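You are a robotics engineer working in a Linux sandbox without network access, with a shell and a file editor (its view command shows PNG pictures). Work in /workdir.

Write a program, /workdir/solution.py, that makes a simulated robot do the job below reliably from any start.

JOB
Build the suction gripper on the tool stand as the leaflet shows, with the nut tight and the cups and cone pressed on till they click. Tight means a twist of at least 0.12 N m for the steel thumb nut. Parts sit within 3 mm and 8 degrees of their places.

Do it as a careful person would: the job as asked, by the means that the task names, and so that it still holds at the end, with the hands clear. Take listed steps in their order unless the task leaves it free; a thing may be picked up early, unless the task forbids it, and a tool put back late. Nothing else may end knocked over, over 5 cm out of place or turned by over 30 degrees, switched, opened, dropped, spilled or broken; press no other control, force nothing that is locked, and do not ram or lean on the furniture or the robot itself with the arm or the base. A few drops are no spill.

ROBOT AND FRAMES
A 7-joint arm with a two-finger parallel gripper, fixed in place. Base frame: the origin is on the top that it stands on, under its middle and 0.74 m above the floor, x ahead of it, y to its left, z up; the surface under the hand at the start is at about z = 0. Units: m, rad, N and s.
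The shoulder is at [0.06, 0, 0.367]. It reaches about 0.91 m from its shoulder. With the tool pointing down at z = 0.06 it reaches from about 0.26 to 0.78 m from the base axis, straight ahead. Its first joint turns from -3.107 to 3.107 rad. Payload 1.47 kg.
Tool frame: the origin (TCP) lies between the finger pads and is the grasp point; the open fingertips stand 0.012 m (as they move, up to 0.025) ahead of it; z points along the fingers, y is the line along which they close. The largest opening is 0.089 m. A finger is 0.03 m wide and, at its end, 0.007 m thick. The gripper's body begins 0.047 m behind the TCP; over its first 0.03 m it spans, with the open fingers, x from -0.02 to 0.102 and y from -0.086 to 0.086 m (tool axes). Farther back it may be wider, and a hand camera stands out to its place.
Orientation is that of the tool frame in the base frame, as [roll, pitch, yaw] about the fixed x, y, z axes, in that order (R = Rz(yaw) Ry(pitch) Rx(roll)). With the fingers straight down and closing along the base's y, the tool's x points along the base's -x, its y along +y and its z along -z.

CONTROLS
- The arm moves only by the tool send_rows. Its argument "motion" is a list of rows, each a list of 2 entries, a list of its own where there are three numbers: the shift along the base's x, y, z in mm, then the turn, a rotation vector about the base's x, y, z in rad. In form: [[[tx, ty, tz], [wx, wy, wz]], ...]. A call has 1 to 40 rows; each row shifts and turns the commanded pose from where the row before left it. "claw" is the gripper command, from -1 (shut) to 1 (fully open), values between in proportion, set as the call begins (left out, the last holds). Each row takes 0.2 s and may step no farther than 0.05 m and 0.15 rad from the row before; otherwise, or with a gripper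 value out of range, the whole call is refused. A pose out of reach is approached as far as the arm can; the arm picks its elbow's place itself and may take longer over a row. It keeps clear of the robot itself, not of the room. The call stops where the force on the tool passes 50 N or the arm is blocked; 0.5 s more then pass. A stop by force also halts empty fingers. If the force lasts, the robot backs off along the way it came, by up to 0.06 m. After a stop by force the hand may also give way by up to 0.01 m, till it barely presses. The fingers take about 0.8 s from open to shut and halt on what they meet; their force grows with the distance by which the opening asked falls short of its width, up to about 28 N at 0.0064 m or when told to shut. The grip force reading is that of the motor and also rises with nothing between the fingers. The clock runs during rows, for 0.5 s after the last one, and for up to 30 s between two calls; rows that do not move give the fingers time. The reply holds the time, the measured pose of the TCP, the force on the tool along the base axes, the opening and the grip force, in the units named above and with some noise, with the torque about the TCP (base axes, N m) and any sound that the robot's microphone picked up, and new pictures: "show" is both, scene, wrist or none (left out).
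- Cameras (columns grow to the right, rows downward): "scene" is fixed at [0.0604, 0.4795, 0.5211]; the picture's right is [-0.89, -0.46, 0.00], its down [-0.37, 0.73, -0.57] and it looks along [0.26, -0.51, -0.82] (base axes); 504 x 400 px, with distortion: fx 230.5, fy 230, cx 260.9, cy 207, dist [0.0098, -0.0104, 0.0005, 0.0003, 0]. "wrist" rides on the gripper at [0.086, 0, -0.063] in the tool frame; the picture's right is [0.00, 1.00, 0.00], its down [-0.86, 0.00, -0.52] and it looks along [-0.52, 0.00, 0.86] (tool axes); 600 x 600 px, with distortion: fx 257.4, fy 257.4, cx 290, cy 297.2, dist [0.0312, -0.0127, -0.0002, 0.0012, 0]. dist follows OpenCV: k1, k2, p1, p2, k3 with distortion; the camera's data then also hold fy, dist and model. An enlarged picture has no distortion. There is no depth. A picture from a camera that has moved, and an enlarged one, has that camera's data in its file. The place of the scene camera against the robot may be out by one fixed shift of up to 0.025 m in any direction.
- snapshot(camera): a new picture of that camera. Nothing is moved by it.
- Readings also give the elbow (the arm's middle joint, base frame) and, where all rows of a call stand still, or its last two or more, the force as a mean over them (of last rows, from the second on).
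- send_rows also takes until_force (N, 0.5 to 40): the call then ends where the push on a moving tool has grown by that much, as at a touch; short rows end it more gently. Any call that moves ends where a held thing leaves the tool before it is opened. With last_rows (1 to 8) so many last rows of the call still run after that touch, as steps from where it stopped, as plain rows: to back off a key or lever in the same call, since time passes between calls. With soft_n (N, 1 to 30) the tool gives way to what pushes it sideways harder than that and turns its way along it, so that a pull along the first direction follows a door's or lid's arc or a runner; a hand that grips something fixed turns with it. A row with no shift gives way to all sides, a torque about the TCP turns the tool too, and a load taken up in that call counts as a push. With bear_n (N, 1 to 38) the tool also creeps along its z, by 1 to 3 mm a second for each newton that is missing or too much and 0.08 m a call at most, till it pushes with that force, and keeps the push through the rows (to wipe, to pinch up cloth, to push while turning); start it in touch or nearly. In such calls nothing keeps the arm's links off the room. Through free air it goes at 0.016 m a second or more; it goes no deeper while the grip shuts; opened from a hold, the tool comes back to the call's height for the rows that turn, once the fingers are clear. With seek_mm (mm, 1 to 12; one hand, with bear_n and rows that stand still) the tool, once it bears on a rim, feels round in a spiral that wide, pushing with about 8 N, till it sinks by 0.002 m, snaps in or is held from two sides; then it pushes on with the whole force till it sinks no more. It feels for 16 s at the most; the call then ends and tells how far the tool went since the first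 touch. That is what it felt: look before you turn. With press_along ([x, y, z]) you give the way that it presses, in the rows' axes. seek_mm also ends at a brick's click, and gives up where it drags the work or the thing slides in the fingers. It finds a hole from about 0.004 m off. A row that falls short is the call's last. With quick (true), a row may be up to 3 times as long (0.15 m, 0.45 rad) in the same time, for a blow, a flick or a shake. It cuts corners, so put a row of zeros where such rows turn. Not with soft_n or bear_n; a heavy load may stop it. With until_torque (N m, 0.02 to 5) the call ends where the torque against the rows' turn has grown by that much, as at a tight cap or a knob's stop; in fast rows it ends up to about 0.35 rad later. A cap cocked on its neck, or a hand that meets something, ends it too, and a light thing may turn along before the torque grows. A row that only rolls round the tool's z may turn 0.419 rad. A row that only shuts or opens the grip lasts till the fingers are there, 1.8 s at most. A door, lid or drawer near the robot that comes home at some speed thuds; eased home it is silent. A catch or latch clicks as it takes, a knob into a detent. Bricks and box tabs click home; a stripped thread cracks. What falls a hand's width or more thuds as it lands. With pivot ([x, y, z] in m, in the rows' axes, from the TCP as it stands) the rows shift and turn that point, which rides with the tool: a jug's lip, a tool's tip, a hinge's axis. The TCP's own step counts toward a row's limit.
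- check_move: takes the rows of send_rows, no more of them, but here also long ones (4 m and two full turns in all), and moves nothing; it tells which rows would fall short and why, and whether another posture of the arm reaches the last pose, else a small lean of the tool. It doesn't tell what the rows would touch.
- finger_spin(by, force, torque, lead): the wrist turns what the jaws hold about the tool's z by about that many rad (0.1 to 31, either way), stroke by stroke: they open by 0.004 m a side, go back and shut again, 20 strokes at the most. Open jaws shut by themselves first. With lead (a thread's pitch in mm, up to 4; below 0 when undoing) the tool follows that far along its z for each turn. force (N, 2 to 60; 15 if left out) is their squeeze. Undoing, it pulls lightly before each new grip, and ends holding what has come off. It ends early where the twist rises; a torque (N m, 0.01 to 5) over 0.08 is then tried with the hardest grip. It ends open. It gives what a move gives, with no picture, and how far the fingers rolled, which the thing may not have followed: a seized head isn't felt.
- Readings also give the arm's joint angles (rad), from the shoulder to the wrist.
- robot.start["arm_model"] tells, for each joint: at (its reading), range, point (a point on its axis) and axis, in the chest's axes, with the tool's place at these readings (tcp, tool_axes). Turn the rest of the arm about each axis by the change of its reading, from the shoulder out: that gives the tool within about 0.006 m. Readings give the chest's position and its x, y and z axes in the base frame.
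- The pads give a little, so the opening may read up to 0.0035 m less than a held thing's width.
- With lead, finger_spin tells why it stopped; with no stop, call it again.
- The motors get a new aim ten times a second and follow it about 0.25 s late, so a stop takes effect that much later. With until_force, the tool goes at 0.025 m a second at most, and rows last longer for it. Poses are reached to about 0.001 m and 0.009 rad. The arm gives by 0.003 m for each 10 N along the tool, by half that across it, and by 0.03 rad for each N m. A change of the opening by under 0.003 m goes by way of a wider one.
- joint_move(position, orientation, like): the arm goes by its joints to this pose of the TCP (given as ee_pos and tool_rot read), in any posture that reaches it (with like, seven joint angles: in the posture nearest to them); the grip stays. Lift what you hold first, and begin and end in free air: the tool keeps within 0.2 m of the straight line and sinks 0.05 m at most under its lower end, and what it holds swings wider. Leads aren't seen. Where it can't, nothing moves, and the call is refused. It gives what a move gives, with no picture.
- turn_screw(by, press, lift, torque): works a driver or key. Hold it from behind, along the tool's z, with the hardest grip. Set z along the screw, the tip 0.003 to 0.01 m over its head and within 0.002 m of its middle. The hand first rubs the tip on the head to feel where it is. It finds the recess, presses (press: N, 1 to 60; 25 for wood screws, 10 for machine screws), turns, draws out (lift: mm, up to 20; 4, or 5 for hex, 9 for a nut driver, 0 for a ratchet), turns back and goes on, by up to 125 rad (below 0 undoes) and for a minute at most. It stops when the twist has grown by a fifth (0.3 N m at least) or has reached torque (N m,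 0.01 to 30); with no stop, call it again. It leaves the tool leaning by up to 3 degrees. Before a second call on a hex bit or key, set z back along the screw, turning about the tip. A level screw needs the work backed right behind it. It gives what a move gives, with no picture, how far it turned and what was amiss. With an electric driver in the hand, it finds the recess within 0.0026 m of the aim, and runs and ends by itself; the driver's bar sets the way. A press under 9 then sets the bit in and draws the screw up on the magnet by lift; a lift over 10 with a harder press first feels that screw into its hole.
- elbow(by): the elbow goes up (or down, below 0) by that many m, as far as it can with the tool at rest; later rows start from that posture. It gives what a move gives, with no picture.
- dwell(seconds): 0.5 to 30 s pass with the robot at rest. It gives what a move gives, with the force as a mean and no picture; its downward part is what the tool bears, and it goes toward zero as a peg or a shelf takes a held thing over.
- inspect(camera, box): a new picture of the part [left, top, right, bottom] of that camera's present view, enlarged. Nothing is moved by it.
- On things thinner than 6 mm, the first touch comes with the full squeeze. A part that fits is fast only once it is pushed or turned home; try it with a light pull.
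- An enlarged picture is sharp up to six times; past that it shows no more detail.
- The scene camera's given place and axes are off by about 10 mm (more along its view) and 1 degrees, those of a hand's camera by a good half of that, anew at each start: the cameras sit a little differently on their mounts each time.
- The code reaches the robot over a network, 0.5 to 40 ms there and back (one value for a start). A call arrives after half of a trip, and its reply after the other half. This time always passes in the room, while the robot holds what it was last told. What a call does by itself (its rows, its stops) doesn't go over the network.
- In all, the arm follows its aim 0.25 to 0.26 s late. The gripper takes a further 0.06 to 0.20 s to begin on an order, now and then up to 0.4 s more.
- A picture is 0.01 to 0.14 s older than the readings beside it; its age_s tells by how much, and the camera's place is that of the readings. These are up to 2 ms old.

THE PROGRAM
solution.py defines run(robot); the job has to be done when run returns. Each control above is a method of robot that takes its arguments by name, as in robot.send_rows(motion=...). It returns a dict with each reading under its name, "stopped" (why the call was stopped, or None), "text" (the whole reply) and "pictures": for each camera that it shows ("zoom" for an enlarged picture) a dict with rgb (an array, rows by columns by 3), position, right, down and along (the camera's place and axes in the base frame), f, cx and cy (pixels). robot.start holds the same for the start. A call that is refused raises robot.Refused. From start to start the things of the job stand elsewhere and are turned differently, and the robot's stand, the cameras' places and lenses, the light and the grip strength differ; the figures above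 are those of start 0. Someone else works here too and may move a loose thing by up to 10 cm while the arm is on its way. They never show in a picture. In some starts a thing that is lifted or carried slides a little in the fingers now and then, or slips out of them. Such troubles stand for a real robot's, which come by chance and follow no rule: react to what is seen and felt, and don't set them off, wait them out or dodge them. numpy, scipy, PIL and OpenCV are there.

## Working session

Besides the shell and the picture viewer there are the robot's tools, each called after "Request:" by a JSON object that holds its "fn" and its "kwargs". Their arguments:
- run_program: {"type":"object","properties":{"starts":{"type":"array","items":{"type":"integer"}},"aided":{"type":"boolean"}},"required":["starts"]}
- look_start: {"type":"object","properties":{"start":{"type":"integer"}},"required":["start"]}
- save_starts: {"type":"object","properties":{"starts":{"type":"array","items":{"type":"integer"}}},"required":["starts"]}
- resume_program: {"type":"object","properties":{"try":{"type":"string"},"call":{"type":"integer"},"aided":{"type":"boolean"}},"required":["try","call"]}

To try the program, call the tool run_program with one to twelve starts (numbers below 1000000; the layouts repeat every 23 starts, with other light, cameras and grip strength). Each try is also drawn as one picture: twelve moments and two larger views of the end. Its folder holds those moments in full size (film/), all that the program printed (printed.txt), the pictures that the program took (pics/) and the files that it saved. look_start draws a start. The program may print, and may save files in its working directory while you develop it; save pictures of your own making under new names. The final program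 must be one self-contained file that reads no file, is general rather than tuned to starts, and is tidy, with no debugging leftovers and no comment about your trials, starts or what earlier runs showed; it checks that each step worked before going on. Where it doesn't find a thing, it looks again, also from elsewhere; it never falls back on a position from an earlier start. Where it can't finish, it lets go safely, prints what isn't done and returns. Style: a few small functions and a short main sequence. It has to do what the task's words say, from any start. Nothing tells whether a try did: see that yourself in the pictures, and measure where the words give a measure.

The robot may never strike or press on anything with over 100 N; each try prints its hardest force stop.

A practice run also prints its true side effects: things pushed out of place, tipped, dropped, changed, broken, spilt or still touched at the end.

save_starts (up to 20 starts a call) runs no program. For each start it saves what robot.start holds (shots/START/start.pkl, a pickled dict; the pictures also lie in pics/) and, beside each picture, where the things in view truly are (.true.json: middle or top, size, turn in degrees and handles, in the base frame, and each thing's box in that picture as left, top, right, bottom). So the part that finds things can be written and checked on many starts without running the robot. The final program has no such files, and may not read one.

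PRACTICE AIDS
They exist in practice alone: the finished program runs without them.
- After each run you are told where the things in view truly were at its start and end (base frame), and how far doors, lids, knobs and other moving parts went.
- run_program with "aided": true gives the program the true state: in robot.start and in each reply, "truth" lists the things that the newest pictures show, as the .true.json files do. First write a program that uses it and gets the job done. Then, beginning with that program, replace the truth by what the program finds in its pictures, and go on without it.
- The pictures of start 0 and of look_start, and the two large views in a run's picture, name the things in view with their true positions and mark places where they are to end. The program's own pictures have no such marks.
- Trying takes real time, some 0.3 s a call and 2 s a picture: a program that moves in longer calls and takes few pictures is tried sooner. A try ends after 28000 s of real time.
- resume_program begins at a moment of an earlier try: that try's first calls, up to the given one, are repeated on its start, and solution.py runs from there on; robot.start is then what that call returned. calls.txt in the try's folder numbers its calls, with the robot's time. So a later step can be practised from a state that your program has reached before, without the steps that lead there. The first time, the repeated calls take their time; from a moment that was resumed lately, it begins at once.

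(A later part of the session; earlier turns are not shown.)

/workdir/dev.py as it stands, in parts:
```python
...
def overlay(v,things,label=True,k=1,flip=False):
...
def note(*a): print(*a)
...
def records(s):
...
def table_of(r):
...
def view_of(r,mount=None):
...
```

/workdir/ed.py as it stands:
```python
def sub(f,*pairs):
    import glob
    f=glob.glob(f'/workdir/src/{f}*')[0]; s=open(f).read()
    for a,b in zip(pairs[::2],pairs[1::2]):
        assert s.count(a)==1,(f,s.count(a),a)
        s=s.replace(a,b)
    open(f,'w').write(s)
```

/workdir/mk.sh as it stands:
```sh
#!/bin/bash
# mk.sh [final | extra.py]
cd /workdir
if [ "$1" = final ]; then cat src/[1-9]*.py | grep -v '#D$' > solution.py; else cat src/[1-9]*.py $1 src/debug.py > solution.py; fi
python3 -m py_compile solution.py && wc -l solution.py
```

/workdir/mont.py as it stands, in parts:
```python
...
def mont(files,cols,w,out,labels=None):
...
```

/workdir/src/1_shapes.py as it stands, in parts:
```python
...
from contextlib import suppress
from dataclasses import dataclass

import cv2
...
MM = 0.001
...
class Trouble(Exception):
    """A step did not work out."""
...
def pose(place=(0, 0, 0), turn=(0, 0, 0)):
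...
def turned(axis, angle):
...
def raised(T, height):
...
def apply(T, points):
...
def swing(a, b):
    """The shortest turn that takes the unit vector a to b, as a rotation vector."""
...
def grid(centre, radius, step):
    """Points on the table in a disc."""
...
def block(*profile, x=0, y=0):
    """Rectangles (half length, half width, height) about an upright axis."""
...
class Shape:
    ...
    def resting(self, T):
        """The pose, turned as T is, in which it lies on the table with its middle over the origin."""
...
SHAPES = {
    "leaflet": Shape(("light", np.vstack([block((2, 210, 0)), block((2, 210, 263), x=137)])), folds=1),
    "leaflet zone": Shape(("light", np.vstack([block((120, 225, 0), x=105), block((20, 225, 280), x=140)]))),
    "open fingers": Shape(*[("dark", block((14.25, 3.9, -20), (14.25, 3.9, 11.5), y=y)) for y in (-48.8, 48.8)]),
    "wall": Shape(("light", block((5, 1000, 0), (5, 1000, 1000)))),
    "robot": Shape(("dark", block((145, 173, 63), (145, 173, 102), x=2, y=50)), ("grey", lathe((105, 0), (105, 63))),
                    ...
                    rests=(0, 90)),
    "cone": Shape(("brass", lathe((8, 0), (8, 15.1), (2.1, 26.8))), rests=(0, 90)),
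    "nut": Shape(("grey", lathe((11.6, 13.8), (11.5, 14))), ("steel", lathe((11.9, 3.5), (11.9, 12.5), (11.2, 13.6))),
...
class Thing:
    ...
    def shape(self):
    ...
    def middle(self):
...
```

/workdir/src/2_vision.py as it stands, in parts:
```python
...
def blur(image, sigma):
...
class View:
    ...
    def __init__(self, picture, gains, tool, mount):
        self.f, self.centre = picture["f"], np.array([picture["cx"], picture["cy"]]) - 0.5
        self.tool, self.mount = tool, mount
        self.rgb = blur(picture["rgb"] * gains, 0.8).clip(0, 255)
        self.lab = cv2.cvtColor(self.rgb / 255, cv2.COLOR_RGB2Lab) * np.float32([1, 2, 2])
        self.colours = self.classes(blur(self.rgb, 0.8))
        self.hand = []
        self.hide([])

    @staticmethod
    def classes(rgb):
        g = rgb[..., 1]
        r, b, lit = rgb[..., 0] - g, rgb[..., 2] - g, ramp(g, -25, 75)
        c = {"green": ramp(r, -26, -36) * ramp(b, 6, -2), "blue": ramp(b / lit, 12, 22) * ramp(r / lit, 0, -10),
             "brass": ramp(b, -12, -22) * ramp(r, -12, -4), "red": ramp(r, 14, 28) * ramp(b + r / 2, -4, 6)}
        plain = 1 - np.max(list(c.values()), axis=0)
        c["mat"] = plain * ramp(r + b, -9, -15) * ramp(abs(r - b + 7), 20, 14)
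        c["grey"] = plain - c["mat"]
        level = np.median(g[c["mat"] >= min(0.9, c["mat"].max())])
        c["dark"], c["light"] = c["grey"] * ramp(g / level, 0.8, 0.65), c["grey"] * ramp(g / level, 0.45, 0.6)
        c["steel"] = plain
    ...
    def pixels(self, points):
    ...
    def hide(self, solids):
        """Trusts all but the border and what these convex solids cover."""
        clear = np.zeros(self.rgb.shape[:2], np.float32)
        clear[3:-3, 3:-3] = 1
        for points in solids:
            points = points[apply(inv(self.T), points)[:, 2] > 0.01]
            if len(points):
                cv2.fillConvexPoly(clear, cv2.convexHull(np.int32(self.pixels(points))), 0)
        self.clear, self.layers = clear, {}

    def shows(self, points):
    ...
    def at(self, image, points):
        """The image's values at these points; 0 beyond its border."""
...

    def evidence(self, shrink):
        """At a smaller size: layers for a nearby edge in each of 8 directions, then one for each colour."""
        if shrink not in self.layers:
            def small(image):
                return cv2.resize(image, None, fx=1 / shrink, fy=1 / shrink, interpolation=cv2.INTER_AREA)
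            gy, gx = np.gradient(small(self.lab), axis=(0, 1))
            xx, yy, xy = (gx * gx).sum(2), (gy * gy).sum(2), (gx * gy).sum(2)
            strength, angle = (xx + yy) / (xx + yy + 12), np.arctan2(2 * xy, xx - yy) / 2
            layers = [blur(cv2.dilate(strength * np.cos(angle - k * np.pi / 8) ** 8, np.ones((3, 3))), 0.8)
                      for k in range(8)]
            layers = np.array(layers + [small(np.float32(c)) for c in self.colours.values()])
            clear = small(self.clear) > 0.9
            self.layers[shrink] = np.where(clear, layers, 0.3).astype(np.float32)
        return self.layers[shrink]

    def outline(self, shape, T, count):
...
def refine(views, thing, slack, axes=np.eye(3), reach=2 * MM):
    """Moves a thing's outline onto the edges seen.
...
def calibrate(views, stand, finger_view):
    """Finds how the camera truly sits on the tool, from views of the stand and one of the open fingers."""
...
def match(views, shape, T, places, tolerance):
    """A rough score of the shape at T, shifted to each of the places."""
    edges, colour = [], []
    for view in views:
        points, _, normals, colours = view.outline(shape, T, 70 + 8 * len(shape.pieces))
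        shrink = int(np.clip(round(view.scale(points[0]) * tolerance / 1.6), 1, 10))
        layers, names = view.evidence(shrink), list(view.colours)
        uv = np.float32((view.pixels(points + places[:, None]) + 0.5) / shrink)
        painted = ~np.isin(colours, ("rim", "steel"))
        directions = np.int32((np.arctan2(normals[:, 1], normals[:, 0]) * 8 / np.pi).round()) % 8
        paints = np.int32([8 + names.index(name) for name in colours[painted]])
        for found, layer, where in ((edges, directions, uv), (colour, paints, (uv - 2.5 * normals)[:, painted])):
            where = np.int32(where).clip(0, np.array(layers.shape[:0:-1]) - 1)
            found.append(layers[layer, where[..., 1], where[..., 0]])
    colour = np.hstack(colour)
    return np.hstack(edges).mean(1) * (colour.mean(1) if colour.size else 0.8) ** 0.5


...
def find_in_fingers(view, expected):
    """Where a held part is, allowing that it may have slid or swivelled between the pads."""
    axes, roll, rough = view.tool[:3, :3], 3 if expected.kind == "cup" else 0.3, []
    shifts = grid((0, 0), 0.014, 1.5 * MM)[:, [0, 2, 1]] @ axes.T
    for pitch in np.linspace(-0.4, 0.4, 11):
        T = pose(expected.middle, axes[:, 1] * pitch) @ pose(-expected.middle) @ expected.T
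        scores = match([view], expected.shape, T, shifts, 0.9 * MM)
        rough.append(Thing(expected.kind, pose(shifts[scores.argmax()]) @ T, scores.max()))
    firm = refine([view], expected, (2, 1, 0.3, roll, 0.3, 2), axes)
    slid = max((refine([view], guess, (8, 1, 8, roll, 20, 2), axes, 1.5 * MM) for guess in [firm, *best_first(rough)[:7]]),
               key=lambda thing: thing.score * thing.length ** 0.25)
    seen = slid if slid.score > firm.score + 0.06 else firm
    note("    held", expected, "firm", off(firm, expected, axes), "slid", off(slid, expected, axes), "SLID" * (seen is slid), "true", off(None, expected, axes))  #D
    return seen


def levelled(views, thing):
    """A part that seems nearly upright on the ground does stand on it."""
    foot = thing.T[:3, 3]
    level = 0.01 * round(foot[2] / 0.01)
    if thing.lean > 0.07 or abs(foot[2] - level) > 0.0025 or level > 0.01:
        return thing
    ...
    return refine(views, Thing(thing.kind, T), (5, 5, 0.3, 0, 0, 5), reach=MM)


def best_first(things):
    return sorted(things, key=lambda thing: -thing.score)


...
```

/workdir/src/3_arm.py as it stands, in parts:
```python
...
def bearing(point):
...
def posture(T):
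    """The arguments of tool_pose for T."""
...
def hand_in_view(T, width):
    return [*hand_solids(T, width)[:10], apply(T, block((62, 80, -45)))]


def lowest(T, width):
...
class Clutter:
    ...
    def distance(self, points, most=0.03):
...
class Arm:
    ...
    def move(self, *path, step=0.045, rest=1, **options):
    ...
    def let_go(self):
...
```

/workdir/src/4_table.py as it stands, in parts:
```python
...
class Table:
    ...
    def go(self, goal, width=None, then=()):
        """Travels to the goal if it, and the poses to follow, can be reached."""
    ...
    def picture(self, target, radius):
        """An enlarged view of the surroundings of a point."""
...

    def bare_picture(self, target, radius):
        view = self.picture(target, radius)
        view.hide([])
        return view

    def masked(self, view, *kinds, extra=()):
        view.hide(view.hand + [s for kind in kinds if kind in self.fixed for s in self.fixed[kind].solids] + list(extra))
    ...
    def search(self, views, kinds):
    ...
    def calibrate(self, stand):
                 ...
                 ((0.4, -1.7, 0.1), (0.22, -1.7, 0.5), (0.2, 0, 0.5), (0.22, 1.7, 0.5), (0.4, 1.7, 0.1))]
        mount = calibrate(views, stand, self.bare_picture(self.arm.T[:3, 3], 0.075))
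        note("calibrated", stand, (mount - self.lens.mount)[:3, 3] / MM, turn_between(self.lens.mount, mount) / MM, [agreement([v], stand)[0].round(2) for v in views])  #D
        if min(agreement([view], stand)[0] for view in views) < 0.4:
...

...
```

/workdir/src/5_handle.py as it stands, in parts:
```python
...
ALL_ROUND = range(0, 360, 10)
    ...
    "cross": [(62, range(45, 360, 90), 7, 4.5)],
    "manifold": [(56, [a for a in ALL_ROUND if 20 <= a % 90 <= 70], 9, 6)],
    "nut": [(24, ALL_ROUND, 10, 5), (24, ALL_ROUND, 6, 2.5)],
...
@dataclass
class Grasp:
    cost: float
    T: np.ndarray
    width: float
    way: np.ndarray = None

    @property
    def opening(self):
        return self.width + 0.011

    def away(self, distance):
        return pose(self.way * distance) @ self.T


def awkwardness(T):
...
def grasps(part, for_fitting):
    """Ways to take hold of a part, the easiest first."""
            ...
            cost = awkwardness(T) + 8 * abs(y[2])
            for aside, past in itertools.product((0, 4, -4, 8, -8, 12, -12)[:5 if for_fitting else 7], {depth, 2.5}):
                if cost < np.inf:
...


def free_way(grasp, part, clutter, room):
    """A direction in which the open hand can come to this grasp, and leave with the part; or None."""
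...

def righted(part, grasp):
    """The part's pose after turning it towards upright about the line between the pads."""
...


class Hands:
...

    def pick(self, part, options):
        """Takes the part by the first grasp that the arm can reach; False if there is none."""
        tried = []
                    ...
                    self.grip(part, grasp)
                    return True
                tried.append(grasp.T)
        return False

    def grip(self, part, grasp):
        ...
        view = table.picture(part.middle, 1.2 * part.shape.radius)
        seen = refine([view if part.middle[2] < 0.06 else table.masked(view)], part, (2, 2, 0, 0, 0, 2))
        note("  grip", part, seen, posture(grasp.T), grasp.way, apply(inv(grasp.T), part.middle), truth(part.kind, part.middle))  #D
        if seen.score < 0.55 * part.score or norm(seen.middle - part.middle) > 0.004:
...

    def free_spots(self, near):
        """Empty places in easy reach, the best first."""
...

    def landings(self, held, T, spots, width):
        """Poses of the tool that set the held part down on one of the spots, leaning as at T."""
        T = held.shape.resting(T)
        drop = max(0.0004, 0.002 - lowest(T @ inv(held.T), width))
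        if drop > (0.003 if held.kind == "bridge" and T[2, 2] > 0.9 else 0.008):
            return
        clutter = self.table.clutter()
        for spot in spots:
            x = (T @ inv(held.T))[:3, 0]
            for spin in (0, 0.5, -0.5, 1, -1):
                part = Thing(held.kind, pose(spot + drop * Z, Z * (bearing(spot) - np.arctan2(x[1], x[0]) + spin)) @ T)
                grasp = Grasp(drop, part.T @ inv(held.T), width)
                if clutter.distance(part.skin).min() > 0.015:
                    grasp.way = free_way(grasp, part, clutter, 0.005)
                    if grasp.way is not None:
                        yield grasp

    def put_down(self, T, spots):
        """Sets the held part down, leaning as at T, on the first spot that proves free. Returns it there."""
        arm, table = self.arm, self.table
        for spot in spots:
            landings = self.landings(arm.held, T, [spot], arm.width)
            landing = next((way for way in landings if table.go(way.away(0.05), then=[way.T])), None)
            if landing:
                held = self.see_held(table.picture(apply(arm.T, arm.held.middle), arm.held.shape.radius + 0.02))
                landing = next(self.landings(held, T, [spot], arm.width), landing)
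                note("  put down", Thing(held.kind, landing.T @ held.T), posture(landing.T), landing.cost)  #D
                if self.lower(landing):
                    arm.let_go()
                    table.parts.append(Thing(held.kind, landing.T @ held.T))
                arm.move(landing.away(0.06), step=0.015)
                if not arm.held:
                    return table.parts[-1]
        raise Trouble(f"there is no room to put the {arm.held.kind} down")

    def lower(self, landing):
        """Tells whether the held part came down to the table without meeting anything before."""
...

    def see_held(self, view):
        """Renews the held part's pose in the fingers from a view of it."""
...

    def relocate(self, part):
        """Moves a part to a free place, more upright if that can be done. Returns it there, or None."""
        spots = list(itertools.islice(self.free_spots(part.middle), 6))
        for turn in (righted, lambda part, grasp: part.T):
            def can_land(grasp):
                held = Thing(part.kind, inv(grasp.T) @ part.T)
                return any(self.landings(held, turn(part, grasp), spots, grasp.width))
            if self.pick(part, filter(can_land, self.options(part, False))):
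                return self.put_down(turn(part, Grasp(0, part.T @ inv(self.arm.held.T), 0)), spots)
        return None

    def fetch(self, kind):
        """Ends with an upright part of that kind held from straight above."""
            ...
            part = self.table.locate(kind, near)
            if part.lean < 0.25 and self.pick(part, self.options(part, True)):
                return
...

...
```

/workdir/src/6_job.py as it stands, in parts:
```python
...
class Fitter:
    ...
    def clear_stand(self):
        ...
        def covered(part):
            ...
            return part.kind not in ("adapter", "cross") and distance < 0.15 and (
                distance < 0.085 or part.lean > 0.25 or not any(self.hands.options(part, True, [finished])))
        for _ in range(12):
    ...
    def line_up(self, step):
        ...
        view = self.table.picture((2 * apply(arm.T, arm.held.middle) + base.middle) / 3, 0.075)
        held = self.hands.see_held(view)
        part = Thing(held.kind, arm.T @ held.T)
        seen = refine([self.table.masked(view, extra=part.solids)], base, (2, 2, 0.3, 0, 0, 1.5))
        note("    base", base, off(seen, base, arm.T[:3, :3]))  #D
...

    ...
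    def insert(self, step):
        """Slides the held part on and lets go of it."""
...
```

View /workdir/view/b.png

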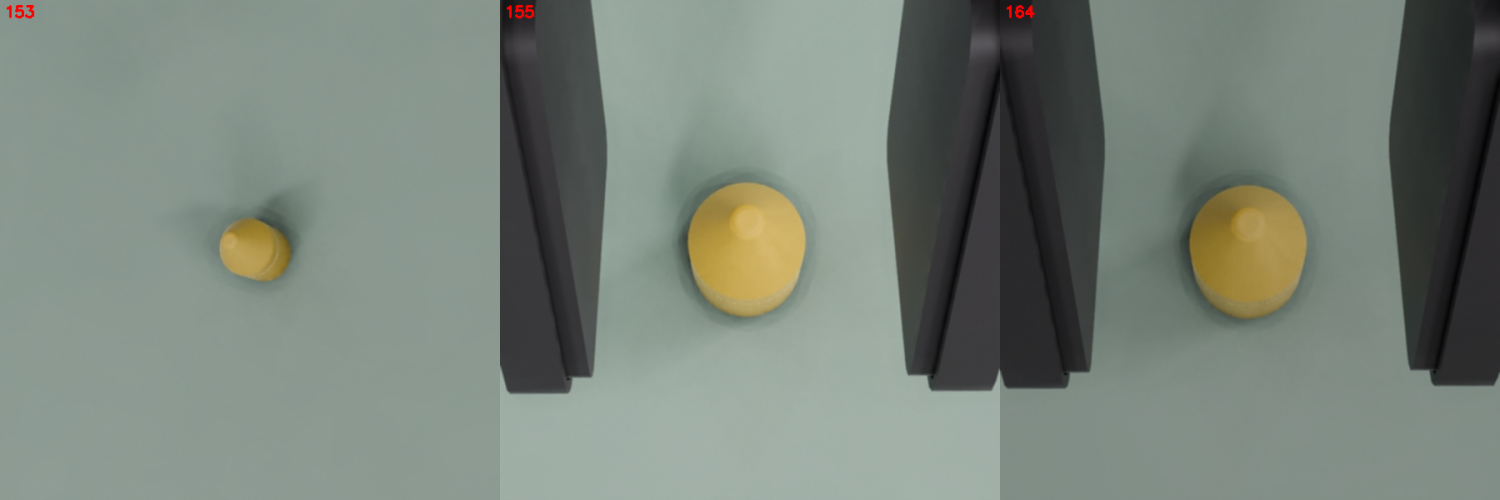

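View /workdir/view/a.png

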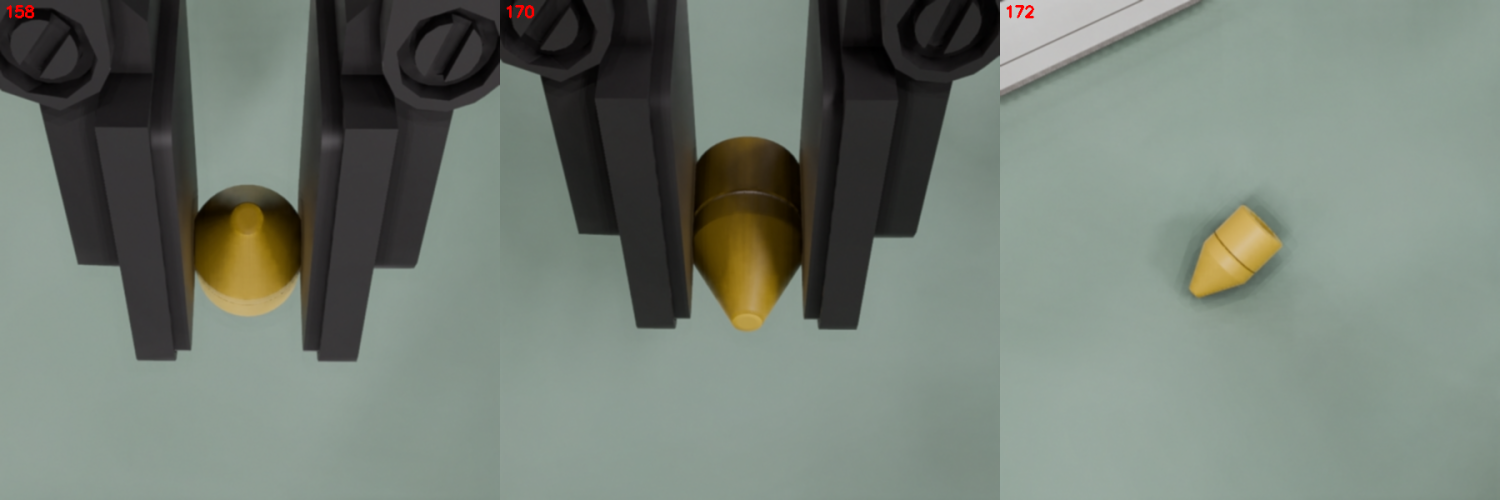

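```bash
cd /workdir && cat > t10.py <<'E'
from dev import *
R=records(14); ims=[]
for k in (155,164):
    r=R[k]; v=view_of(r); p=min([Thing(*p) for p in r['parts']],key=lambda p:norm(p.middle-r['T'][:3,3]))
    s=refine([v],p,(2,2,0,0,0,2)); print(s, v.clear.mean(), v.shows(s.skin).mean(), v.at(v.colours['brass'],s.skin).mean(), v.rgb.shape, {k:c.dtype for k,c in v.colours.items()})
    ims.append(overlay(v,[s]))
mont(ims,2,600,'view/a.png')
E
python3 t10.py; grep -h "    held" runs/018*/log.txt | python3 -c "
import sys,re
for l in sys.stdin:
    m=re.search(r'true \[(.*?)\] tilt (\d+)',l)
    f=re.search(r'firm \[(\S+)',l)
    if abs(float(f[1]))>1.2 or m and max(abs(float(x)) for x in m[1].split())>1.5 or ('SLID' in l and 'cone' not in l): print(l.strip())
" | cut -c1-230; grep -n -B4 "left the tool" runs/018*/log.txt | cut -c1-220
```

```text
cone(370.3 -736.0 13.6 y1.4 l0.0 s0.08) 0.3061278 0.07142857142857142 0.973547 (600, 600, 3) {'green': dtype('float32'), 'blue': dtype('float32'), 'brass': dtype('float32'), 'red': dtype('float32'), 'mat': dtype('float32'), 'grey': dtype('float32'), 'dark': dtype('float32'), 'light': dtype('float32'), 'steel': dtype('float32')}
cone(370.2 -736.1 13.3 y-24.4 l0.0 s0.15) 0.31674445 0.15037593984962405 0.99724025 (600, 600, 3) {'green': dtype('float32'), 'blue': dtype('float32'), 'brass': dtype('float32'), 'red': dtype('float32'), 'mat': dtype('float32'), 'grey': dtype('float32'), 'dark': dtype('float32'), 'light': dtype('float32'), 'steel': dtype('float32')}
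held nut(245.8 -361.7 123.4 y6.9 l0.3 s0.00) firm [2.3 -0.2 0.1 | -0.0 -0.0 0.0] 0.53 slid [-1.0 0.0 4.4 | -0.1 -0.0 -0.1] 0.73 SLID true [0.4 -0.0 3.4] tilt 2
held cone(79.9 -418.1 56.9 y2.5 l89.9 s0.00) firm [-1.4 0.0 0.1 | -0.0 -0.0 -0.1] 0.86 slid [-2.9 0.0 1.8 | -0.0 -3.3 -0.1] 0.88  true [-0.1 -0.1 -1.1] tilt 90
held cone(140.0 -500.7 60.1 y8.9 l89.7 s0.00) firm [-1.5 0.0 0.0 | 0.0 -0.0 -0.0] 0.86 slid [-2.5 0.0 1.2 | -0.0 -2.5 0.0] 0.87  true [-0.7 -0.1 -1.9] tilt 90
held cone(139.9 -499.1 57.3 y8.8 l89.7 s0.00) firm [-1.5 0.0 0.0 | 0.0 -0.0 -0.1] 0.87 slid [-2.6 0.0 1.2 | 0.0 -2.2 -0.1] 0.88  true [-0.1 -0.2 -1.7] tilt 90
runs/018_start7/log.txt-914-  study [ 0.16   -0.5     0.0084] [cone(160.2 -500.2 8.2 y11.1 l89.7 s0.94)]
runs/018_start7/log.txt-915-     -> [cone(160.2 -500.2 8.2 y11.1 l89.7 s0.94)]
runs/018_start7/log.txt-916-   [pic 273 t=2880 real=3303 q=[-1.5, 0.5, 0.1, 2.1, -0.1, 0.5, 0.1]]
runs/018_start7/log.txt-917-  grip cone(160.2 -500.2 8.2 y11.1 l89.7 s0.94) cone(160.2 -500.3 8.2 y11.2 l89.7 s0.94) [-1.3731  0.5082  0.0309 -0.0003 -0.     -0.0037] [0. 0. 1.] [0.0019 0.     0.0227] ([0.16, -0.5, 0.008
runs/018_start7/log.txt:918:   ! send_rows 2893.2 [0.0798, -0.4151, 0.0799] [-0.72  0.45  0.03]  stopped in row 6: the held thing left the tool; the commanded pose is now the measured one
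```

View /workdir/view/a.png

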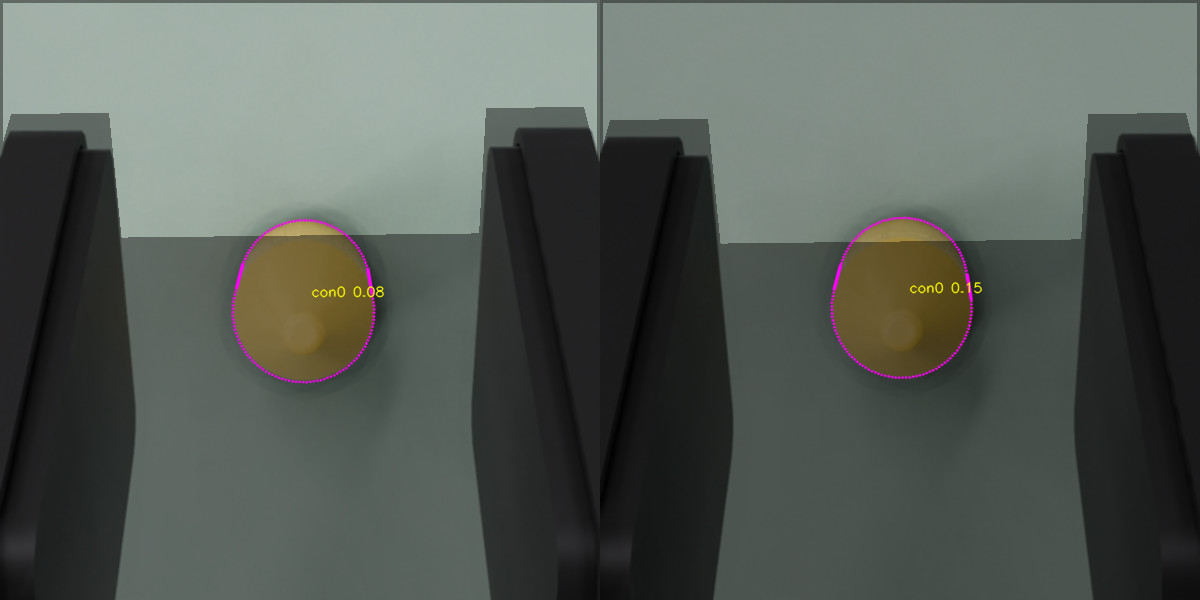

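```bash
cd /workdir && cat > t10.py <<'E'
from dev import *
R=records(14); r=R[155]; v=view_of(r); t=table_of(r)
for name,sol in [('hand',v.hand)]+[(k,t.fixed[k].solids) for k in ('robot','leaflet','build')]:
    for i,s in enumerate(sol):
        v.hide([s])
        if v.clear.mean()<.9:
            z=apply(inv(v.T),s)[:,2]; print(name,i,v.clear.mean(),z.min(),z.max(),v.pixels(s[z>.01]).min(0),v.pixels(s[z>.01]).max(0))
E
python3 t10.py
```

```text
hand 0 0.819575 0.07815259661437135 0.12760219086468688 [469.8571 107.7068] [700.1095 893.585 ]
hand 1 0.8809583 0.07262811237701894 0.1168706948160869 [483.0458 259.867 ] [ 859.526  1025.7774]
hand 5 0.815175 0.0782617596074795 0.127711353857795 [-115.7733  113.1814] [139.3705 899.1487]
hand 6 0.87957776 0.07275637093743462 0.11699895337650257 [-273.142   266.2937] [ 122.2253 1033.1752]
hand 10 0.38361388 0.027320858212780408 0.092225968425935 [-4221.0685   185.8053] [4744.0461 1867.2743]
```

```bash
cd /workdir && python3 - <<'E'
from ed import sub
sub('1','from dataclasses import dataclass\n','from dataclasses import dataclass, replace\nfrom functools import lru_cache\n',
'(2.1, 26.8))), rests=(0, 90))','(2.1, 26.8))), rests=(0, 90, 117))')
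sub('2','''        self.rgb = blur(picture["rgb"] * gains, 0.8).clip(0, 255)
        self.lab = cv2.cvtColor(self.rgb / 255, cv2.COLOR_RGB2Lab) * np.float32([1, 2, 2])
        self.colours = self.classes(blur(self.rgb, 0.8))
''','''        self.rgb = np.float16(blur(picture["rgb"] * gains, 0.8).clip(0, 255))
        self.lab = cv2.cvtColor(np.float32(self.rgb) / 255, cv2.COLOR_RGB2Lab) * np.float32([1, 2, 2])
''',
'''    @staticmethod
    def classes(rgb):
        g = rgb[..., 1]
''','''    @property
    @lru_cache(maxsize=2)
    def colours(self):
        rgb = blur(self.rgb, 0.8)
        g = rgb[..., 1]
''',
'''        self.clear, self.layers = clear, {}
''','''        self.clear = clear
        self.evidence.cache_clear()
''',
'''    def evidence(self, shrink):
        """At a smaller size: layers for a nearby edge in each of 8 directions, then one for each colour."""
        if shrink not in self.layers:
            def small(image):
                return cv2.resize(image, None, fx=1 / shrink, fy=1 / shrink, interpolation=cv2.INTER_AREA)
            gy, gx = np.gradient(small(self.lab), axis=(0, 1))
            xx, yy, xy = (gx * gx).sum(2), (gy * gy).sum(2), (gx * gy).sum(2)
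            strength, angle = (xx + yy) / (xx + yy + 12), np.arctan2(2 * xy, xx - yy) / 2
            layers = [blur(cv2.dilate(strength * np.cos(angle - k * np.pi / 8) ** 8, np.ones((3, 3))), 0.8)
                      for k in range(8)]
            layers = np.array(layers + [small(np.float32(c)) for c in self.colours.values()])
            clear = small(self.clear) > 0.9
            self.layers[shrink] = np.where(clear, layers, 0.3).astype(np.float32)
        return self.layers[shrink]
''','''    @lru_cache(maxsize=6)
    def evidence(self, shrink):
        """At a smaller size: layers for a nearby edge in each of 8 directions, then one for each colour (in %)."""
        def small(image):
            return cv2.resize(image, None, fx=1 / shrink, fy=1 / shrink, interpolation=cv2.INTER_AREA)
        gy, gx = np.gradient(small(self.lab), axis=(0, 1))
        xx, yy, xy = (gx * gx).sum(2), (gy * gy).sum(2), (gx * gy).sum(2)
        strength, angle = (xx + yy) / (xx + yy + 12), np.arctan2(2 * xy, xx - yy) / 2
        edges = (blur(cv2.dilate(strength * np.cos(angle - k * np.pi / 8) ** 8, np.ones((3, 3))), 0.8) for k in range(8))
        clear = small(self.clear) > 0.9
        return np.array([np.uint8(np.where(clear, 100 * layer + 0.5, 30))
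                         for layer in itertools.chain(edges, map(small, self.colours.values()))])
''',
'found.append(layers[layer, where[..., 1], where[..., 0]])','found.append(layers[layer, where[..., 1], where[..., 0]] / np.float32(100))',
'''(8, 1, 8, roll, 20, 2), axes, 1.5 * MM)''','''(2, 1, 8, roll, 10, 2), axes, 1.5 * MM)''',
'''    shifts = grid((0, 0), 0.014, 1.5 * MM)[:, [0, 2, 1]] @ axes.T
''','''    shifts = np.array(list(itertools.product((-1.5, 0, 1.5), [0], range(-3, 13)))) * MM @ axes.T
''',
'seen = slid if slid.score > firm.score + 0.06 else firm','seen = firm if firm.score > 0.86 * slid.score and norm(firm.middle - expected.middle) < 1.4 * MM else slid',
'''def levelled(views, thing):
    """A part that seems nearly upright on the ground does stand on it."""
    foot = thing.T[:3, 3]
''','''def settled(views, thing):
    """A part that seems nearly upright on the ground does stand on it. A lying sleeve's top is its nearer end."""
    if thing.kind == "sleeve" and thing.lean > 1.2 and thing.T[:3, 2] @ thing.middle > 0:
        return replace(thing, T=thing.T @ pose(2 * thing.shape.middle, X * np.pi))
    foot = thing.T[:3, 3]
''')
sub('3','apply(T, block((62, 80, -45)))','apply(T, block((0, 150, -3), (30, 150, -60)))')
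sub('4','levelled(views','settled(views',
'''    def bare_picture(self, target, radius):
        view = self.picture(target, radius)
        view.hide([])
        return view

''','',
'''        mount = calibrate(views, stand, self.bare_picture(self.arm.T[:3, 3], 0.075))
''','''        finger_view = self.picture(self.arm.T[:3, 3], 0.075)
        finger_view.hide([])
        mount = calibrate(views, stand, finger_view)
''')
E
python3 - <<'E'
s=open('/workdir/src/5_handle.py').read()
a=s.index('def righted('); b=s.index('    def pick(')
s=s[:a]+'''def righted(part, grasp, lean):
    """The part's pose after turning it about the line between the pads till it leans only that much."""
    y = grasp.T[:3, 1]
    sense = np.cross(part.T[:3, 2], Z) @ y if part.lean < 2.6 else 0.2 - grasp.T[2, 0]
    T = pose(turn=y * np.sign(sense) * (part.lean - lean)) @ part.T
    return T if lean else pose(turn=swing(T[:3, 2], Z)) @ T


def fall(held, T, width):
    """From how high the held part, leaning as at T, must be let go to keep the hand off the table; inf if too high."""
    height = max(0.0004, 0.002 - lowest(held.shape.resting(T) @ inv(held.T), width))
    return height if height < (0.003 if held.kind == "bridge" and T[2, 2] > 0.9 else 0.008) else np.inf


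def relocations(part):
    """Grasps from which a part can be put down again, with how it then leans; the gentlest to upright first."""
    leans = (0, np.pi / 2, 1.9) if part.kind == "bridge" else (0, 0.15, 0.3, np.pi / 2, 1.9)
    leans = [lean for lean in leans if lean <= part.lean] + [part.lean] * bool(part.lean > 0.3)
    found = []
    for grasp, lean in itertools.product(grasps(part, False), leans):
        T = righted(part, grasp, lean)
        cost = grasp.cost + 6 * lean + 500 * fall(Thing(part.kind, inv(grasp.T) @ part.T), T, grasp.width)
        if cost < np.inf:
            found.append(replace(grasp, cost=cost, ending=T))
    return sorted(found, key=lambda grasp: grasp.cost)


class Hands:
    """Picks loose parts up, and sets them down elsewhere where they cannot be used as they lie."""

    def __init__(self, arm, table):
        self.arm, self.table = arm, table

    def options(self, part, candidates, extra=()):
        """Those of the grasps that leave room for the hand, the roomy ones first."""
        clutter = self.table.clutter(part, extra=extra)
        trials = itertools.product(candidates, (0.004, 0.001))
        for grasp, room in sorted(trials, key=lambda trial: trial[0].cost - 1000 * trial[1]):
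            if grasp.way is None:
                grasp.way = free_way(grasp, part, clutter, room)
                if grasp.way is not None:
                    yield grasp

'''+s[b:]
a=s.index('    def landings('); b=s.index('    def lower(')
s=s[:a]+'''    def landings(self, held, T, spots, width):
        """Poses of the tool that set the held part down on one of the spots, leaning as at T.

        A lying part is turned with its top towards the robot, from where it can be stood up next.
        """
        T, clutter = raised(held.shape.resting(T), min(0.008, fall(held, T, width))), self.table.clutter()
        x = (T @ inv(held.T))[:3, 0]
        poses = {spin: turned(Z, spin - np.arctan2(x[1], x[0])) @ T for spin in np.linspace(-2, 2, 9)}
        spins = sorted(poses, key=lambda spin: 0.2 * abs(spin) + poses[spin][0, 2])
        for spot, spin in itertools.product(spots, spins):
            part = Thing(held.kind, pose(spot, Z * bearing(spot)) @ poses[spin])
            grasp = Grasp(0, part.T @ inv(held.T), width)
            if awkwardness(grasp.T) < np.inf and clutter.distance(part.skin).min() > 0.015:
                grasp.way = free_way(grasp, part, clutter, 0.005)
                if grasp.way is not None:
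                    yield grasp

    def put_down(self, T, spots):
        """Sets the held part down, leaning as at T, on the first spot that proves free. Returns it there."""
        arm, table, held = self.arm, self.table, self.arm.held
        for spot in spots:
            landings = self.landings(held, T, [spot], arm.width)
            landing = next((way for way in landings if table.go(way.away(0.05), then=[way.T])), None)
            if landing:
                note("  put down", Thing(held.kind, landing.T @ held.T), posture(landing.T), fall(held, T, arm.width))  #D
                if self.lower(landing):
                    arm.let_go()
                    table.parts.append(Thing(held.kind, landing.T @ held.T))
                arm.move(landing.away(0.06), step=0.015)
                if not arm.held:
                    return table.parts[-1]
        raise Trouble(f"there is no room to put the {held.kind} down")

'''+s[b:]
a=s.index('    def see_held('); b=s.index('    def fetch(')
s=s[:a]+'''    def relocate(self, part):
        """Moves a part to a free place, more upright if that can be done. Returns it there, or None."""
        def can_land(grasp):
            return any(self.landings(Thing(part.kind, inv(grasp.T) @ part.T), grasp.ending, spots, grasp.width))
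        spots = list(itertools.islice(self.free_spots(part.middle), 6))
        grasp = self.pick(part, filter(can_land, self.options(part, relocations(part))))
        return grasp and self.put_down(grasp.ending, spots)

'''+s[b:]
open('/workdir/src/5_handle.py','w').write(s)
import sys; sys.path.insert(0,'/workdir')
from ed import sub
sub('5','''class Grasp:
    cost: float
    T: np.ndarray
    width: float
    way: np.ndarray = None
''','''class Grasp:
    """A pose of the tool at a part, the way to leave it by, and how the part is to lean when put down."""
    cost: float
    T: np.ndarray
    width: float
    way: np.ndarray = None
    ending: np.ndarray = None
''',
'''that the arm can reach; False if there is none."""''','''that the arm can reach. Returns that grasp, or None."""''',
'''                    return True
                tried.append(grasp.T)
        return False''','''                    return grasp
                tried.append(grasp.T)
        return None''',
'''        seen = refine([view if part.middle[2] < 0.06 else table.masked(view)], part, (2, 2, 0, 0, 0, 2))
''','''        view.hide(view.hand[:10])
        seen = refine([view], part, (2, 2, 0, 0, 0, 2))
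''',
'self.pick(part, self.options(part, True))','self.pick(part, self.options(part, grasps(part, True)))')
sub('6','not any(self.hands.options(part, True, [finished])))','not any(self.hands.options(part, grasps(part, True), [finished])))',
'''        held = self.hands.see_held(view)
        part = Thing(held.kind, arm.T @ held.T)
''','''        view.hide(view.hand[:10:5] if step.kind == "cup" else [])
        part = find_in_fingers(view, Thing(step.kind, arm.T @ arm.held.T))
        arm.held = held = Thing(step.kind, inv(arm.T) @ part.T)
''')
E
./mk.sh
cat > t10.py <<'E'
from dev import *
R=records(7); r=R[164]; tb=table_of(r); h=Hands(None,tb)
import resource
def test(kind,rest,yaw):
    sh=SHAPES[kind]; spot=np.array([.1,-.5,0]); part=Thing(kind,pose(spot,Z*(bearing(spot)+np.pi/2+yaw))@sh.resting(rest)); out=''
    for it in range(5):
        if part.lean<.31 and it: break
        if kind=='sleeve' and part.lean>1.2: part=settled([],part)
        tb.parts=[part]; t=time.time(); spots=list(itertools.islice(h.free_spots(part.middle),6))
        for g in h.options(part,relocations(part)):
            held=Thing(kind,inv(g.T)@part.T); l=next(h.landings(held,g.ending,spots,g.width),None)
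            if l: break
        else: out+=' NONE %.0fs'%(time.time()-t); break
        part=Thing(kind,l.T@held.T); out+=' | g%s l%s w%d lean %d fall %.1f %.0fs'%(np.degrees(posture(g.T)[3:]).astype(int),np.degrees(posture(l.T)[3:]).astype(int),g.width/MM,np.degrees(part.lean),fall(held,g.ending,g.width)/MM,time.time()-t)
        if part.lean>1:
            ang=min([np.arccos(T[2,2]) for T in sh.rests],key=lambda a:abs(a-part.lean)); ax=np.cross(Z,part.T[:3,2]); ax/=norm(ax)+1e-9
            part=Thing(kind,pose(part.middle*[1,1,0])@sh.resting(pose(turn=ax*(ang-part.lean))@part.T))
    print(kind,int(np.degrees(np.arccos(rest[2,2]))),'yaw %.1f'%yaw,out,flush=True)
for kind in sys.argv[1:]:
    for rest in SHAPES[kind].rests[1:]:
        for yaw in (0,1.4,3)[:3 if abs(rest[2,2])<.9 or kind=='bridge' else 1]: test(kind,rest,yaw)
E
(python3 t10.py cone sleeve cup nut >/tmp/a.txt & python3 t10.py bridge adapter manifold > /tmp/b.txt; wait; cat /tmp/a.txt /tmp/b.txt)
```

```text
1480 solution.py
cone 90 yaw 0.0  | g[0 0 0] l[-62  37 -58] w16 lean 17 fall 2.2 0s
cone 90 yaw 1.4  | g[ 0  0 79] l[-62  37 -58] w16 lean 17 fall 2.2 0s
cone 90 yaw 3.0  | g[ 0  0 -8] l[ 0  0 28] w16 lean 90 fall 0.4 0s | g[29 52 29] l[  0 -21   0] w16 lean 8 fall 1.8 0s
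cone 117 yaw 0.0  | g[0 0 0] l[ -24  -11 -115] w16 lean 90 fall 0.4 0s | g[   0    0 -113] l[-62  37 -58] w16 lean 17 fall 6.0 1s
cone 117 yaw 1.4  | g[ 0  0 79] l[ -24  -11 -115] w16 lean 90 fall 0.4 0s | g[   0    0 -113] l[-62  37 -58] w16 lean 17 fall 6.0 1s
cone 117 yaw 3.0  | g[ 0  0 -8] l[  0 -26   0] w16 lean 90 fall 0.4 0s | g[0 0 0] l[0 0 0] w16 lean 90 fall 0.4 0s | g[ 0 59  0] l[  0 -21   0] w16 lean 8 fall 1.8 0s
sleeve 90 yaw 0.0  | g[ 0 59  0] l[  0 -29   0] w16 lean 0 fall 0.4 0s
sleeve 90 yaw 1.4  | g[  0   0 -98] l[-62  37 -58] w16 lean 17 fall 0.4 0s
sleeve 90 yaw 3.0  | g[ 0  0 -8] l[ 0  0 29] w16 lean 90 fall 0.4 0s | g[29 52 29] l[  0 -29   0] w16 lean 0 fall 0.4 0s
cup 81 yaw 0.0  | g[  0 -14   0] l[-56  33 -59] w26 lean 0 fall 0.4 0s
cup 81 yaw 1.4  | g[-14  -2  79] l[-56  33 -59] w26 lean 0 fall 0.4 1s
cup 81 yaw 3.0  | g[-4 29 -8] l[ 15 -29 -27] w26 lean 17 fall 0.8 1s
cup 180 yaw 0.0  | g[  0 -29   0] l[59  2 87] w26 lean 90 fall 2.7 3s | g[-14  -1  85] l[-56  33 -59] w26 lean 0 fall 0.4 1s
nut 90 yaw 0.0  | g[  0 -14   0] l[-56  34 -58] w24 lean 8 fall 0.4 0s
nut 90 yaw 1.4  | g[-14  -3  78] l[-56  34 -58] w24 lean 8 fall 0.4 1s
nut 90 yaw 3.0  | g[  0  50 -12] l[ 10 -22  -1] w24 lean 19 fall 6.0 0s | g[ 0  0 24] l[  0 -19   0] w24 lean 0 fall 0.4 1s
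nut 180 yaw 0.0  | g[0 0 0] l[-60  36 -58] w24 lean 108 fall 0.4 2s | g[ 12  -8 -55] l[28 50 29] w24 lean 17 fall 0.4 1s
bridge 90 yaw 0.0  | g[0 0 0] l[   0    0 -113] w42 lean 90 fall 0.4 0s | g[ 0  0 65] l[0 0 0] w42 lean 90 fall 0.4 0s | g[0 0 0] l[ 0  0 58] w42 lean 90 fall 0.4 0s | g[ 0  0 57] l[0 0 0] w42 lean 90 fall 0.4 0s | g[0 0 0] l[ 0  0 58] w42 lean 90 fall 0.4 0s
bridge 90 yaw 1.4  | g[ 0  0 79] l[   0    0 -113] w42 lean 90 fall 0.4 0s | g[ 0  0 65] l[0 0 0] w42 lean 90 fall 0.4 0s | g[0 0 0] l[  0   0 -28] w42 lean 90 fall 0.4 0s | g[  0   0 -28] l[0 0 0] w42 lean 90 fall 0.4 0s | g[0 0 0] l[  0   0 -28] w42 lean 90 fall 0.4 0s
bridge 90 yaw 3.0  | g[ 0  0 -8] l[ 0  0 28] w42 lean 90 fall 0.4 0s | g[ 0  0 28] l[0 0 0] w42 lean 90 fall 0.4 0s | g[0 0 0] l[ 0  0 29] w42 lean 90 fall 0.4 0s | g[ 0  0 28] l[0 0 0] w42 lean 90 fall 0.4 0s | g[0 0 0] l[ 0  0 29] w42 lean 90 fall 0.4 0s
bridge 180 yaw 0.0  | g[-29   0  89] l[-59   2 -87] w12 lean 90 fall 0.4 0s | g[ 29  -3 -84] l[-51  31 -58] w12 lean 0 fall 0.4 0s
bridge 180 yaw 1.4  | g[  5 -29  -9] l[29 52 29] w12 lean 90 fall 0.4 0s | g[-13 -26  27] l[-59   2 -87] w12 lean 0 fall 0.4 0s
bridge 180 yaw 3.0  | g[-29  -4  81] l[-59   2 -87] w12 lean 90 fall 0.4 0s | g[ 29  -3 -84] l[-51  31 -58] w12 lean 0 fall 0.4 0s
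bridge 90 yaw 0.0  | g[-29  -1  88] l[59  2 87] w12 lean 0 fall 0.4 0s
bridge 90 yaw 1.4  | g[ 0  0 -9] l[ 0  0 28] w12 lean 90 fall 0.4 0s | g[24 43 29] l[  0 -39   0] w12 lean 0 fall 0.4 0s
bridge 90 yaw 3.0  | g[ 0  0 82] l[0 0 0] w12 lean 90 fall 0.4 0s | g[0 0 0] l[0 0 0] w12 lean 90 fall 0.4 0s | g[0 0 0] l[0 0 0] w12 lean 90 fall 0.4 0s | g[0 0 0] l[0 0 0] w12 lean 90 fall 0.4 0s | g[0 0 0] l[0 0 0] w12 lean 90 fall 0.4 0s
adapter 90 yaw 0.0  | g[  0 -29   0] l[59  3 86] w50 lean 0 fall 0.4 0s
adapter 90 yaw 1.4  | g[-29  -4  80] l[59  3 86] w50 lean 0 fall 0.4 1s
adapter 90 yaw 3.0  | g[-4 29 -8] l[-35 -23  56] w50 lean 17 fall 0.4 0s
adapter 113 yaw 0.0  | g[-10 -29   1] l[-65   8 -72] w50 lean 19 fall 0.4 2s | g[  0   0 -48] l[ -9  17 -28] w50 lean 0 fall 0.7 1s
adapter 113 yaw 1.4  | g[-29  -5  80] l[-56  33 -59] w50 lean 17 fall 0.4 1s
adapter 113 yaw 3.0  | g[ 1 60 -9] l[ 26 -25 -31] w50 lean 19 fall 0.7 0s | g[  2   0 -15] l[  0 -19   0] w50 lean 0 fall 0.7 1s
manifold 90 yaw 0.0  NONE 0s
manifold 90 yaw 1.4  NONE 0s
manifold 90 yaw 3.0  NONE 0s
manifold 180 yaw 0.0  NONE 1s
```

```bash
cd /workdir && python3 - <<'E'
from ed import sub
sub('5','''    height = max(0.0004, 0.002 - lowest(held.shape.resting(T) @ inv(held.T), width))
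    return height if height < (0.003 if held.kind == "bridge" and T[2, 2] > 0.9 else 0.008) else np.inf
''','''    return max(0.0004, 0.002 - lowest(held.shape.resting(T) @ inv(held.T), width))
''',
'must be let go to keep the hand off the table; inf if too high."""','must be let go to keep the hand off the table."""',
'''        T = righted(part, grasp, lean)
        cost = grasp.cost + 6 * lean + 500 * fall(Thing(part.kind, inv(grasp.T) @ part.T), T, grasp.width)
        if cost < np.inf:
            found.append(replace(grasp, cost=cost, ending=T))
''','''        T, held = righted(part, grasp, lean), Thing(part.kind, inv(grasp.T) @ part.T)
        tilt, height = norm(swing(-Z, (T @ inv(held.T))[:3, 2])), fall(held, T, grasp.width)
        if tilt < 1.1 and height < 0.008:
            found.append(replace(grasp, cost=grasp.cost + 2 * tilt + 7 * lean + 500 * height, ending=T))
''',
'min(0.008, fall(held, T, width)))','fall(held, T, width))',
'(0, 4, -4, 8, -8, 12, -12)[:5 if for_fitting else 7]','(0, 4, -4, 8, -8, 11, -11, 13, -13)[:5 if for_fitting else 9]',
'''<= 70], 9, 6)],''','''<= 70], 9, 6), (56, ALL_ROUND, 9, 4), (56, ALL_ROUND, 4, 4)],''')
s=open('src/2_vision.py').read()
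a=s.index('def settled('); b=s.index('def best_first(')
s=s[:a]+'''def settled(views, thing):
    """A part that seems nearly to rest on the ground does rest on it. A lying sleeve's top is its nearer end."""
    shape, T = thing.shape, thing.T
    if thing.kind == "sleeve" and thing.lean > 1.2 and T[:3, 2] @ thing.middle > 0:
        T = T @ pose(2 * shape.middle, X * np.pi)
    ups = [(T @ turned(Z, yaw))[:3, :3] @ rest[2, :3] for rest in shape.rests
           for yaw in np.radians(range(0, 360, 180 if shape.folds == 2 else 1))]
    turn, bottom = min((swing(up, Z) for up in ups), key=norm), apply(T, shape.corners)[:, 2].min()
    level = 0.01 * (bottom > 0.005)
    if norm(turn) > 0.07 or abs(bottom - level) > 0.0025:
        return replace(thing, T=T)
    T = pose([*thing.middle[:2], level]) @ shape.resting(pose(turn=turn) @ T)
    return refine(views, Thing(thing.kind, T), (5, 5, 0, 0, 0, 5), reach=MM)


'''+s[b:]
open('src/2_vision.py','w').write(s)
s=open('t10.py').read().replace("part=settled([],part)","part=Thing(kind,part.T@pose(2*sh.middle,X*np.pi)) if part.T[:3,2]@part.middle>0 else part")
open('t10.py','w').write(s)
E
(python3 t10.py cone sleeve cup nut >/tmp/a.txt & python3 t10.py bridge adapter manifold > /tmp/b.txt; wait; cat /tmp/a.txt /tmp/b.txt)
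```

```text
cone 90 yaw 0.0  | g[  0 -14   0] l[28 50 29] w16 lean 17 fall 6.5 0s
cone 90 yaw 1.4  | g[-14  -2  80] l[28 50 29] w16 lean 17 fall 6.5 1s
cone 90 yaw 3.0  | g[  0  50 -12] l[ 10 -22  -1] w16 lean 19 fall 4.2 1s | g[ 6 13 24] l[ 0 -4  0] w16 lean 0 fall 0.4 1s
cone 117 yaw 0.0  | g[  0 -14   0] l[11  0 86] w16 lean 90 fall 0.4 0s | g[ 0  0 86] l[   0    0 -114] w16 lean 90 fall 0.4 1s | g[  13    6 -114] l[28 50 29] w16 lean 17 fall 6.5 1s
cone 117 yaw 1.4  | g[-14  -2  79] l[11  0 86] w16 lean 90 fall 0.4 1s | g[ 0  0 86] l[   0    0 -114] w16 lean 90 fall 0.4 1s | g[  13    6 -114] l[28 50 29] w16 lean 17 fall 6.5 1s
cone 117 yaw 3.0  | g[-2 14 -8] l[  0 -11   0] w16 lean 90 fall 0.4 0s | g[0 0 0] l[0 0 0] w16 lean 90 fall 0.4 1s | g[ 0 59  0] l[  0 -21   0] w16 lean 8 fall 1.4 0s
sleeve 90 yaw 0.0  | g[ 0 59  0] l[  0 -29   0] w16 lean 0 fall 0.4 0s
sleeve 90 yaw 1.4  | g[ 14   2 -99] l[28 50 29] w16 lean 17 fall 2.0 1s
sleeve 90 yaw 3.0  | g[  2  40 -11] l[ 12 -31  -2] w16 lean 19 fall 0.6 0s | g[ 0  0 22] l[  0 -19   0] w16 lean 0 fall 0.4 2s
cup 81 yaw 0.0  | g[  0 -29   0] l[25 44 29] w26 lean 0 fall 0.4 1s
cup 81 yaw 1.4  | g[-29  -5  78] l[25 44 29] w26 lean 0 fall 0.4 1s
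cup 81 yaw 3.0  | g[-4 29 -8] l[ 15 -29 -27] w26 lean 17 fall 0.4 1s
cup 180 yaw 0.0  | g[  0 -29   0] l[59  2 87] w26 lean 90 fall 2.7 6s | g[-29  -2  84] l[25 44 29] w26 lean 0 fall 0.4 1s
nut 90 yaw 0.0  | g[  0 -14   0] l[28 50 29] w24 lean 17 fall 0.4 1s
nut 90 yaw 1.4  | g[-14  -2  78] l[28 50 29] w24 lean 17 fall 0.4 1s
nut 90 yaw 3.0  | g[  0  50 -12] l[ 10 -22  -1] w24 lean 19 fall 5.6 1s | g[ 0  0 24] l[  0 -19   0] w24 lean 0 fall 0.4 3s
nut 180 yaw 0.0  | g[ 0 59  0] l[  0 -11   0] w24 lean 108 fall 0.4 5s | g[0 0 0] l[0 0 0] w24 lean 90 fall 0.4 1s | g[ 0 49  0] l[  0 -22   0] w24 lean 17 fall 1.6 1s
bridge 90 yaw 0.0  | g[  0 -29   0] l[59  1 88] w42 lean 0 fall 7.9 0s
bridge 90 yaw 1.4  | g[-29  -5  79] l[29 51 29] w42 lean 0 fall 7.9 0s
bridge 90 yaw 3.0  | g[ 0  0 -8] l[ 0  0 28] w42 lean 90 fall 0.4 0s | g[ 0  0 28] l[0 0 0] w42 lean 90 fall 0.4 0s | g[0 0 0] l[ 0  0 29] w42 lean 90 fall 0.4 0s | g[ 0  0 28] l[0 0 0] w42 lean 90 fall 0.4 0s | g[0 0 0] l[ 0  0 29] w42 lean 90 fall 0.4 0s
bridge 180 yaw 0.0  | g[-29   0  89] l[-59   2 -87] w12 lean 90 fall 0.4 1s | g[ 29  -3 -84] l[-51  31 -58] w12 lean 0 fall 0.4 0s
bridge 180 yaw 1.4  | g[  5 -29  -9] l[29 52 29] w12 lean 90 fall 0.4 0s | g[-13 -26  27] l[-59   2 -87] w12 lean 0 fall 0.4 0s
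bridge 180 yaw 3.0  | g[-29  -4  81] l[-59   2 -87] w12 lean 90 fall 0.4 1s | g[ 29  -3 -84] l[-51  31 -58] w12 lean 0 fall 0.4 0s
bridge 90 yaw 0.0  | g[-29  -1  88] l[59  2 87] w12 lean 0 fall 0.4 0s
bridge 90 yaw 1.4  | g[ 0  0 -9] l[ 0  0 28] w12 lean 90 fall 0.4 0s | g[24 43 29] l[  0 -39   0] w12 lean 0 fall 0.4 0s
bridge 90 yaw 3.0  | g[ 0  0 82] l[0 0 0] w12 lean 90 fall 0.4 1s | g[0 0 0] l[0 0 0] w12 lean 90 fall 0.4 0s | g[0 0 0] l[0 0 0] w12 lean 90 fall 0.4 1s | g[0 0 0] l[0 0 0] w12 lean 90 fall 0.4 0s | g[0 0 0] l[0 0 0] w12 lean 90 fall 0.4 1s
adapter 90 yaw 0.0  | g[  0 -29   0] l[59  3 86] w50 lean 0 fall 0.4 1s
adapter 90 yaw 1.4  | g[-29  -4  80] l[59  3 86] w50 lean 0 fall 0.4 1s
adapter 90 yaw 3.0  | g[-4 29 -8] l[-35 -23  56] w50 lean 17 fall 0.4 1s
adapter 113 yaw 0.0  | g[  0 -14   0] l[  7  -3 116] w50 lean 90 fall 0.4 0s | g[-13   6 116] l[-57   2 -87] w50 lean 17 fall 0.4 1s
adapter 113 yaw 1.4  | g[ -49   -8 -100] l[ 21 -40 -27] w50 lean 17 fall 0.4 1s
adapter 113 yaw 3.0  | g[ 1 60 -9] l[ 26 -25 -31] w50 lean 19 fall 0.7 1s | g[  2   0 -15] l[  0 -19   0] w50 lean 0 fall 0.7 1s
manifold 90 yaw 0.0  | g[  0 -29   0] l[59  3 86] w56 lean 0 fall 0.4 1s
manifold 90 yaw 1.4  | g[-29  -6  77] l[59  3 86] w56 lean 0 fall 0.4 1s
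manifold 90 yaw 3.0  | g[  2  40 -11] l[ 25 -22 -30] w56 lean 19 fall 0.4 1s | g[ 0  0 -6] l[  0 -19   0] w56 lean 0 fall 0.6 4s
manifold 180 yaw 0.0  | g[  0 -29   0] l[59  1 88] w56 lean 90 fall 0.4 8s | g[-29  -3  83] l[29 52 29] w56 lean 0 fall 0.4 1s
```

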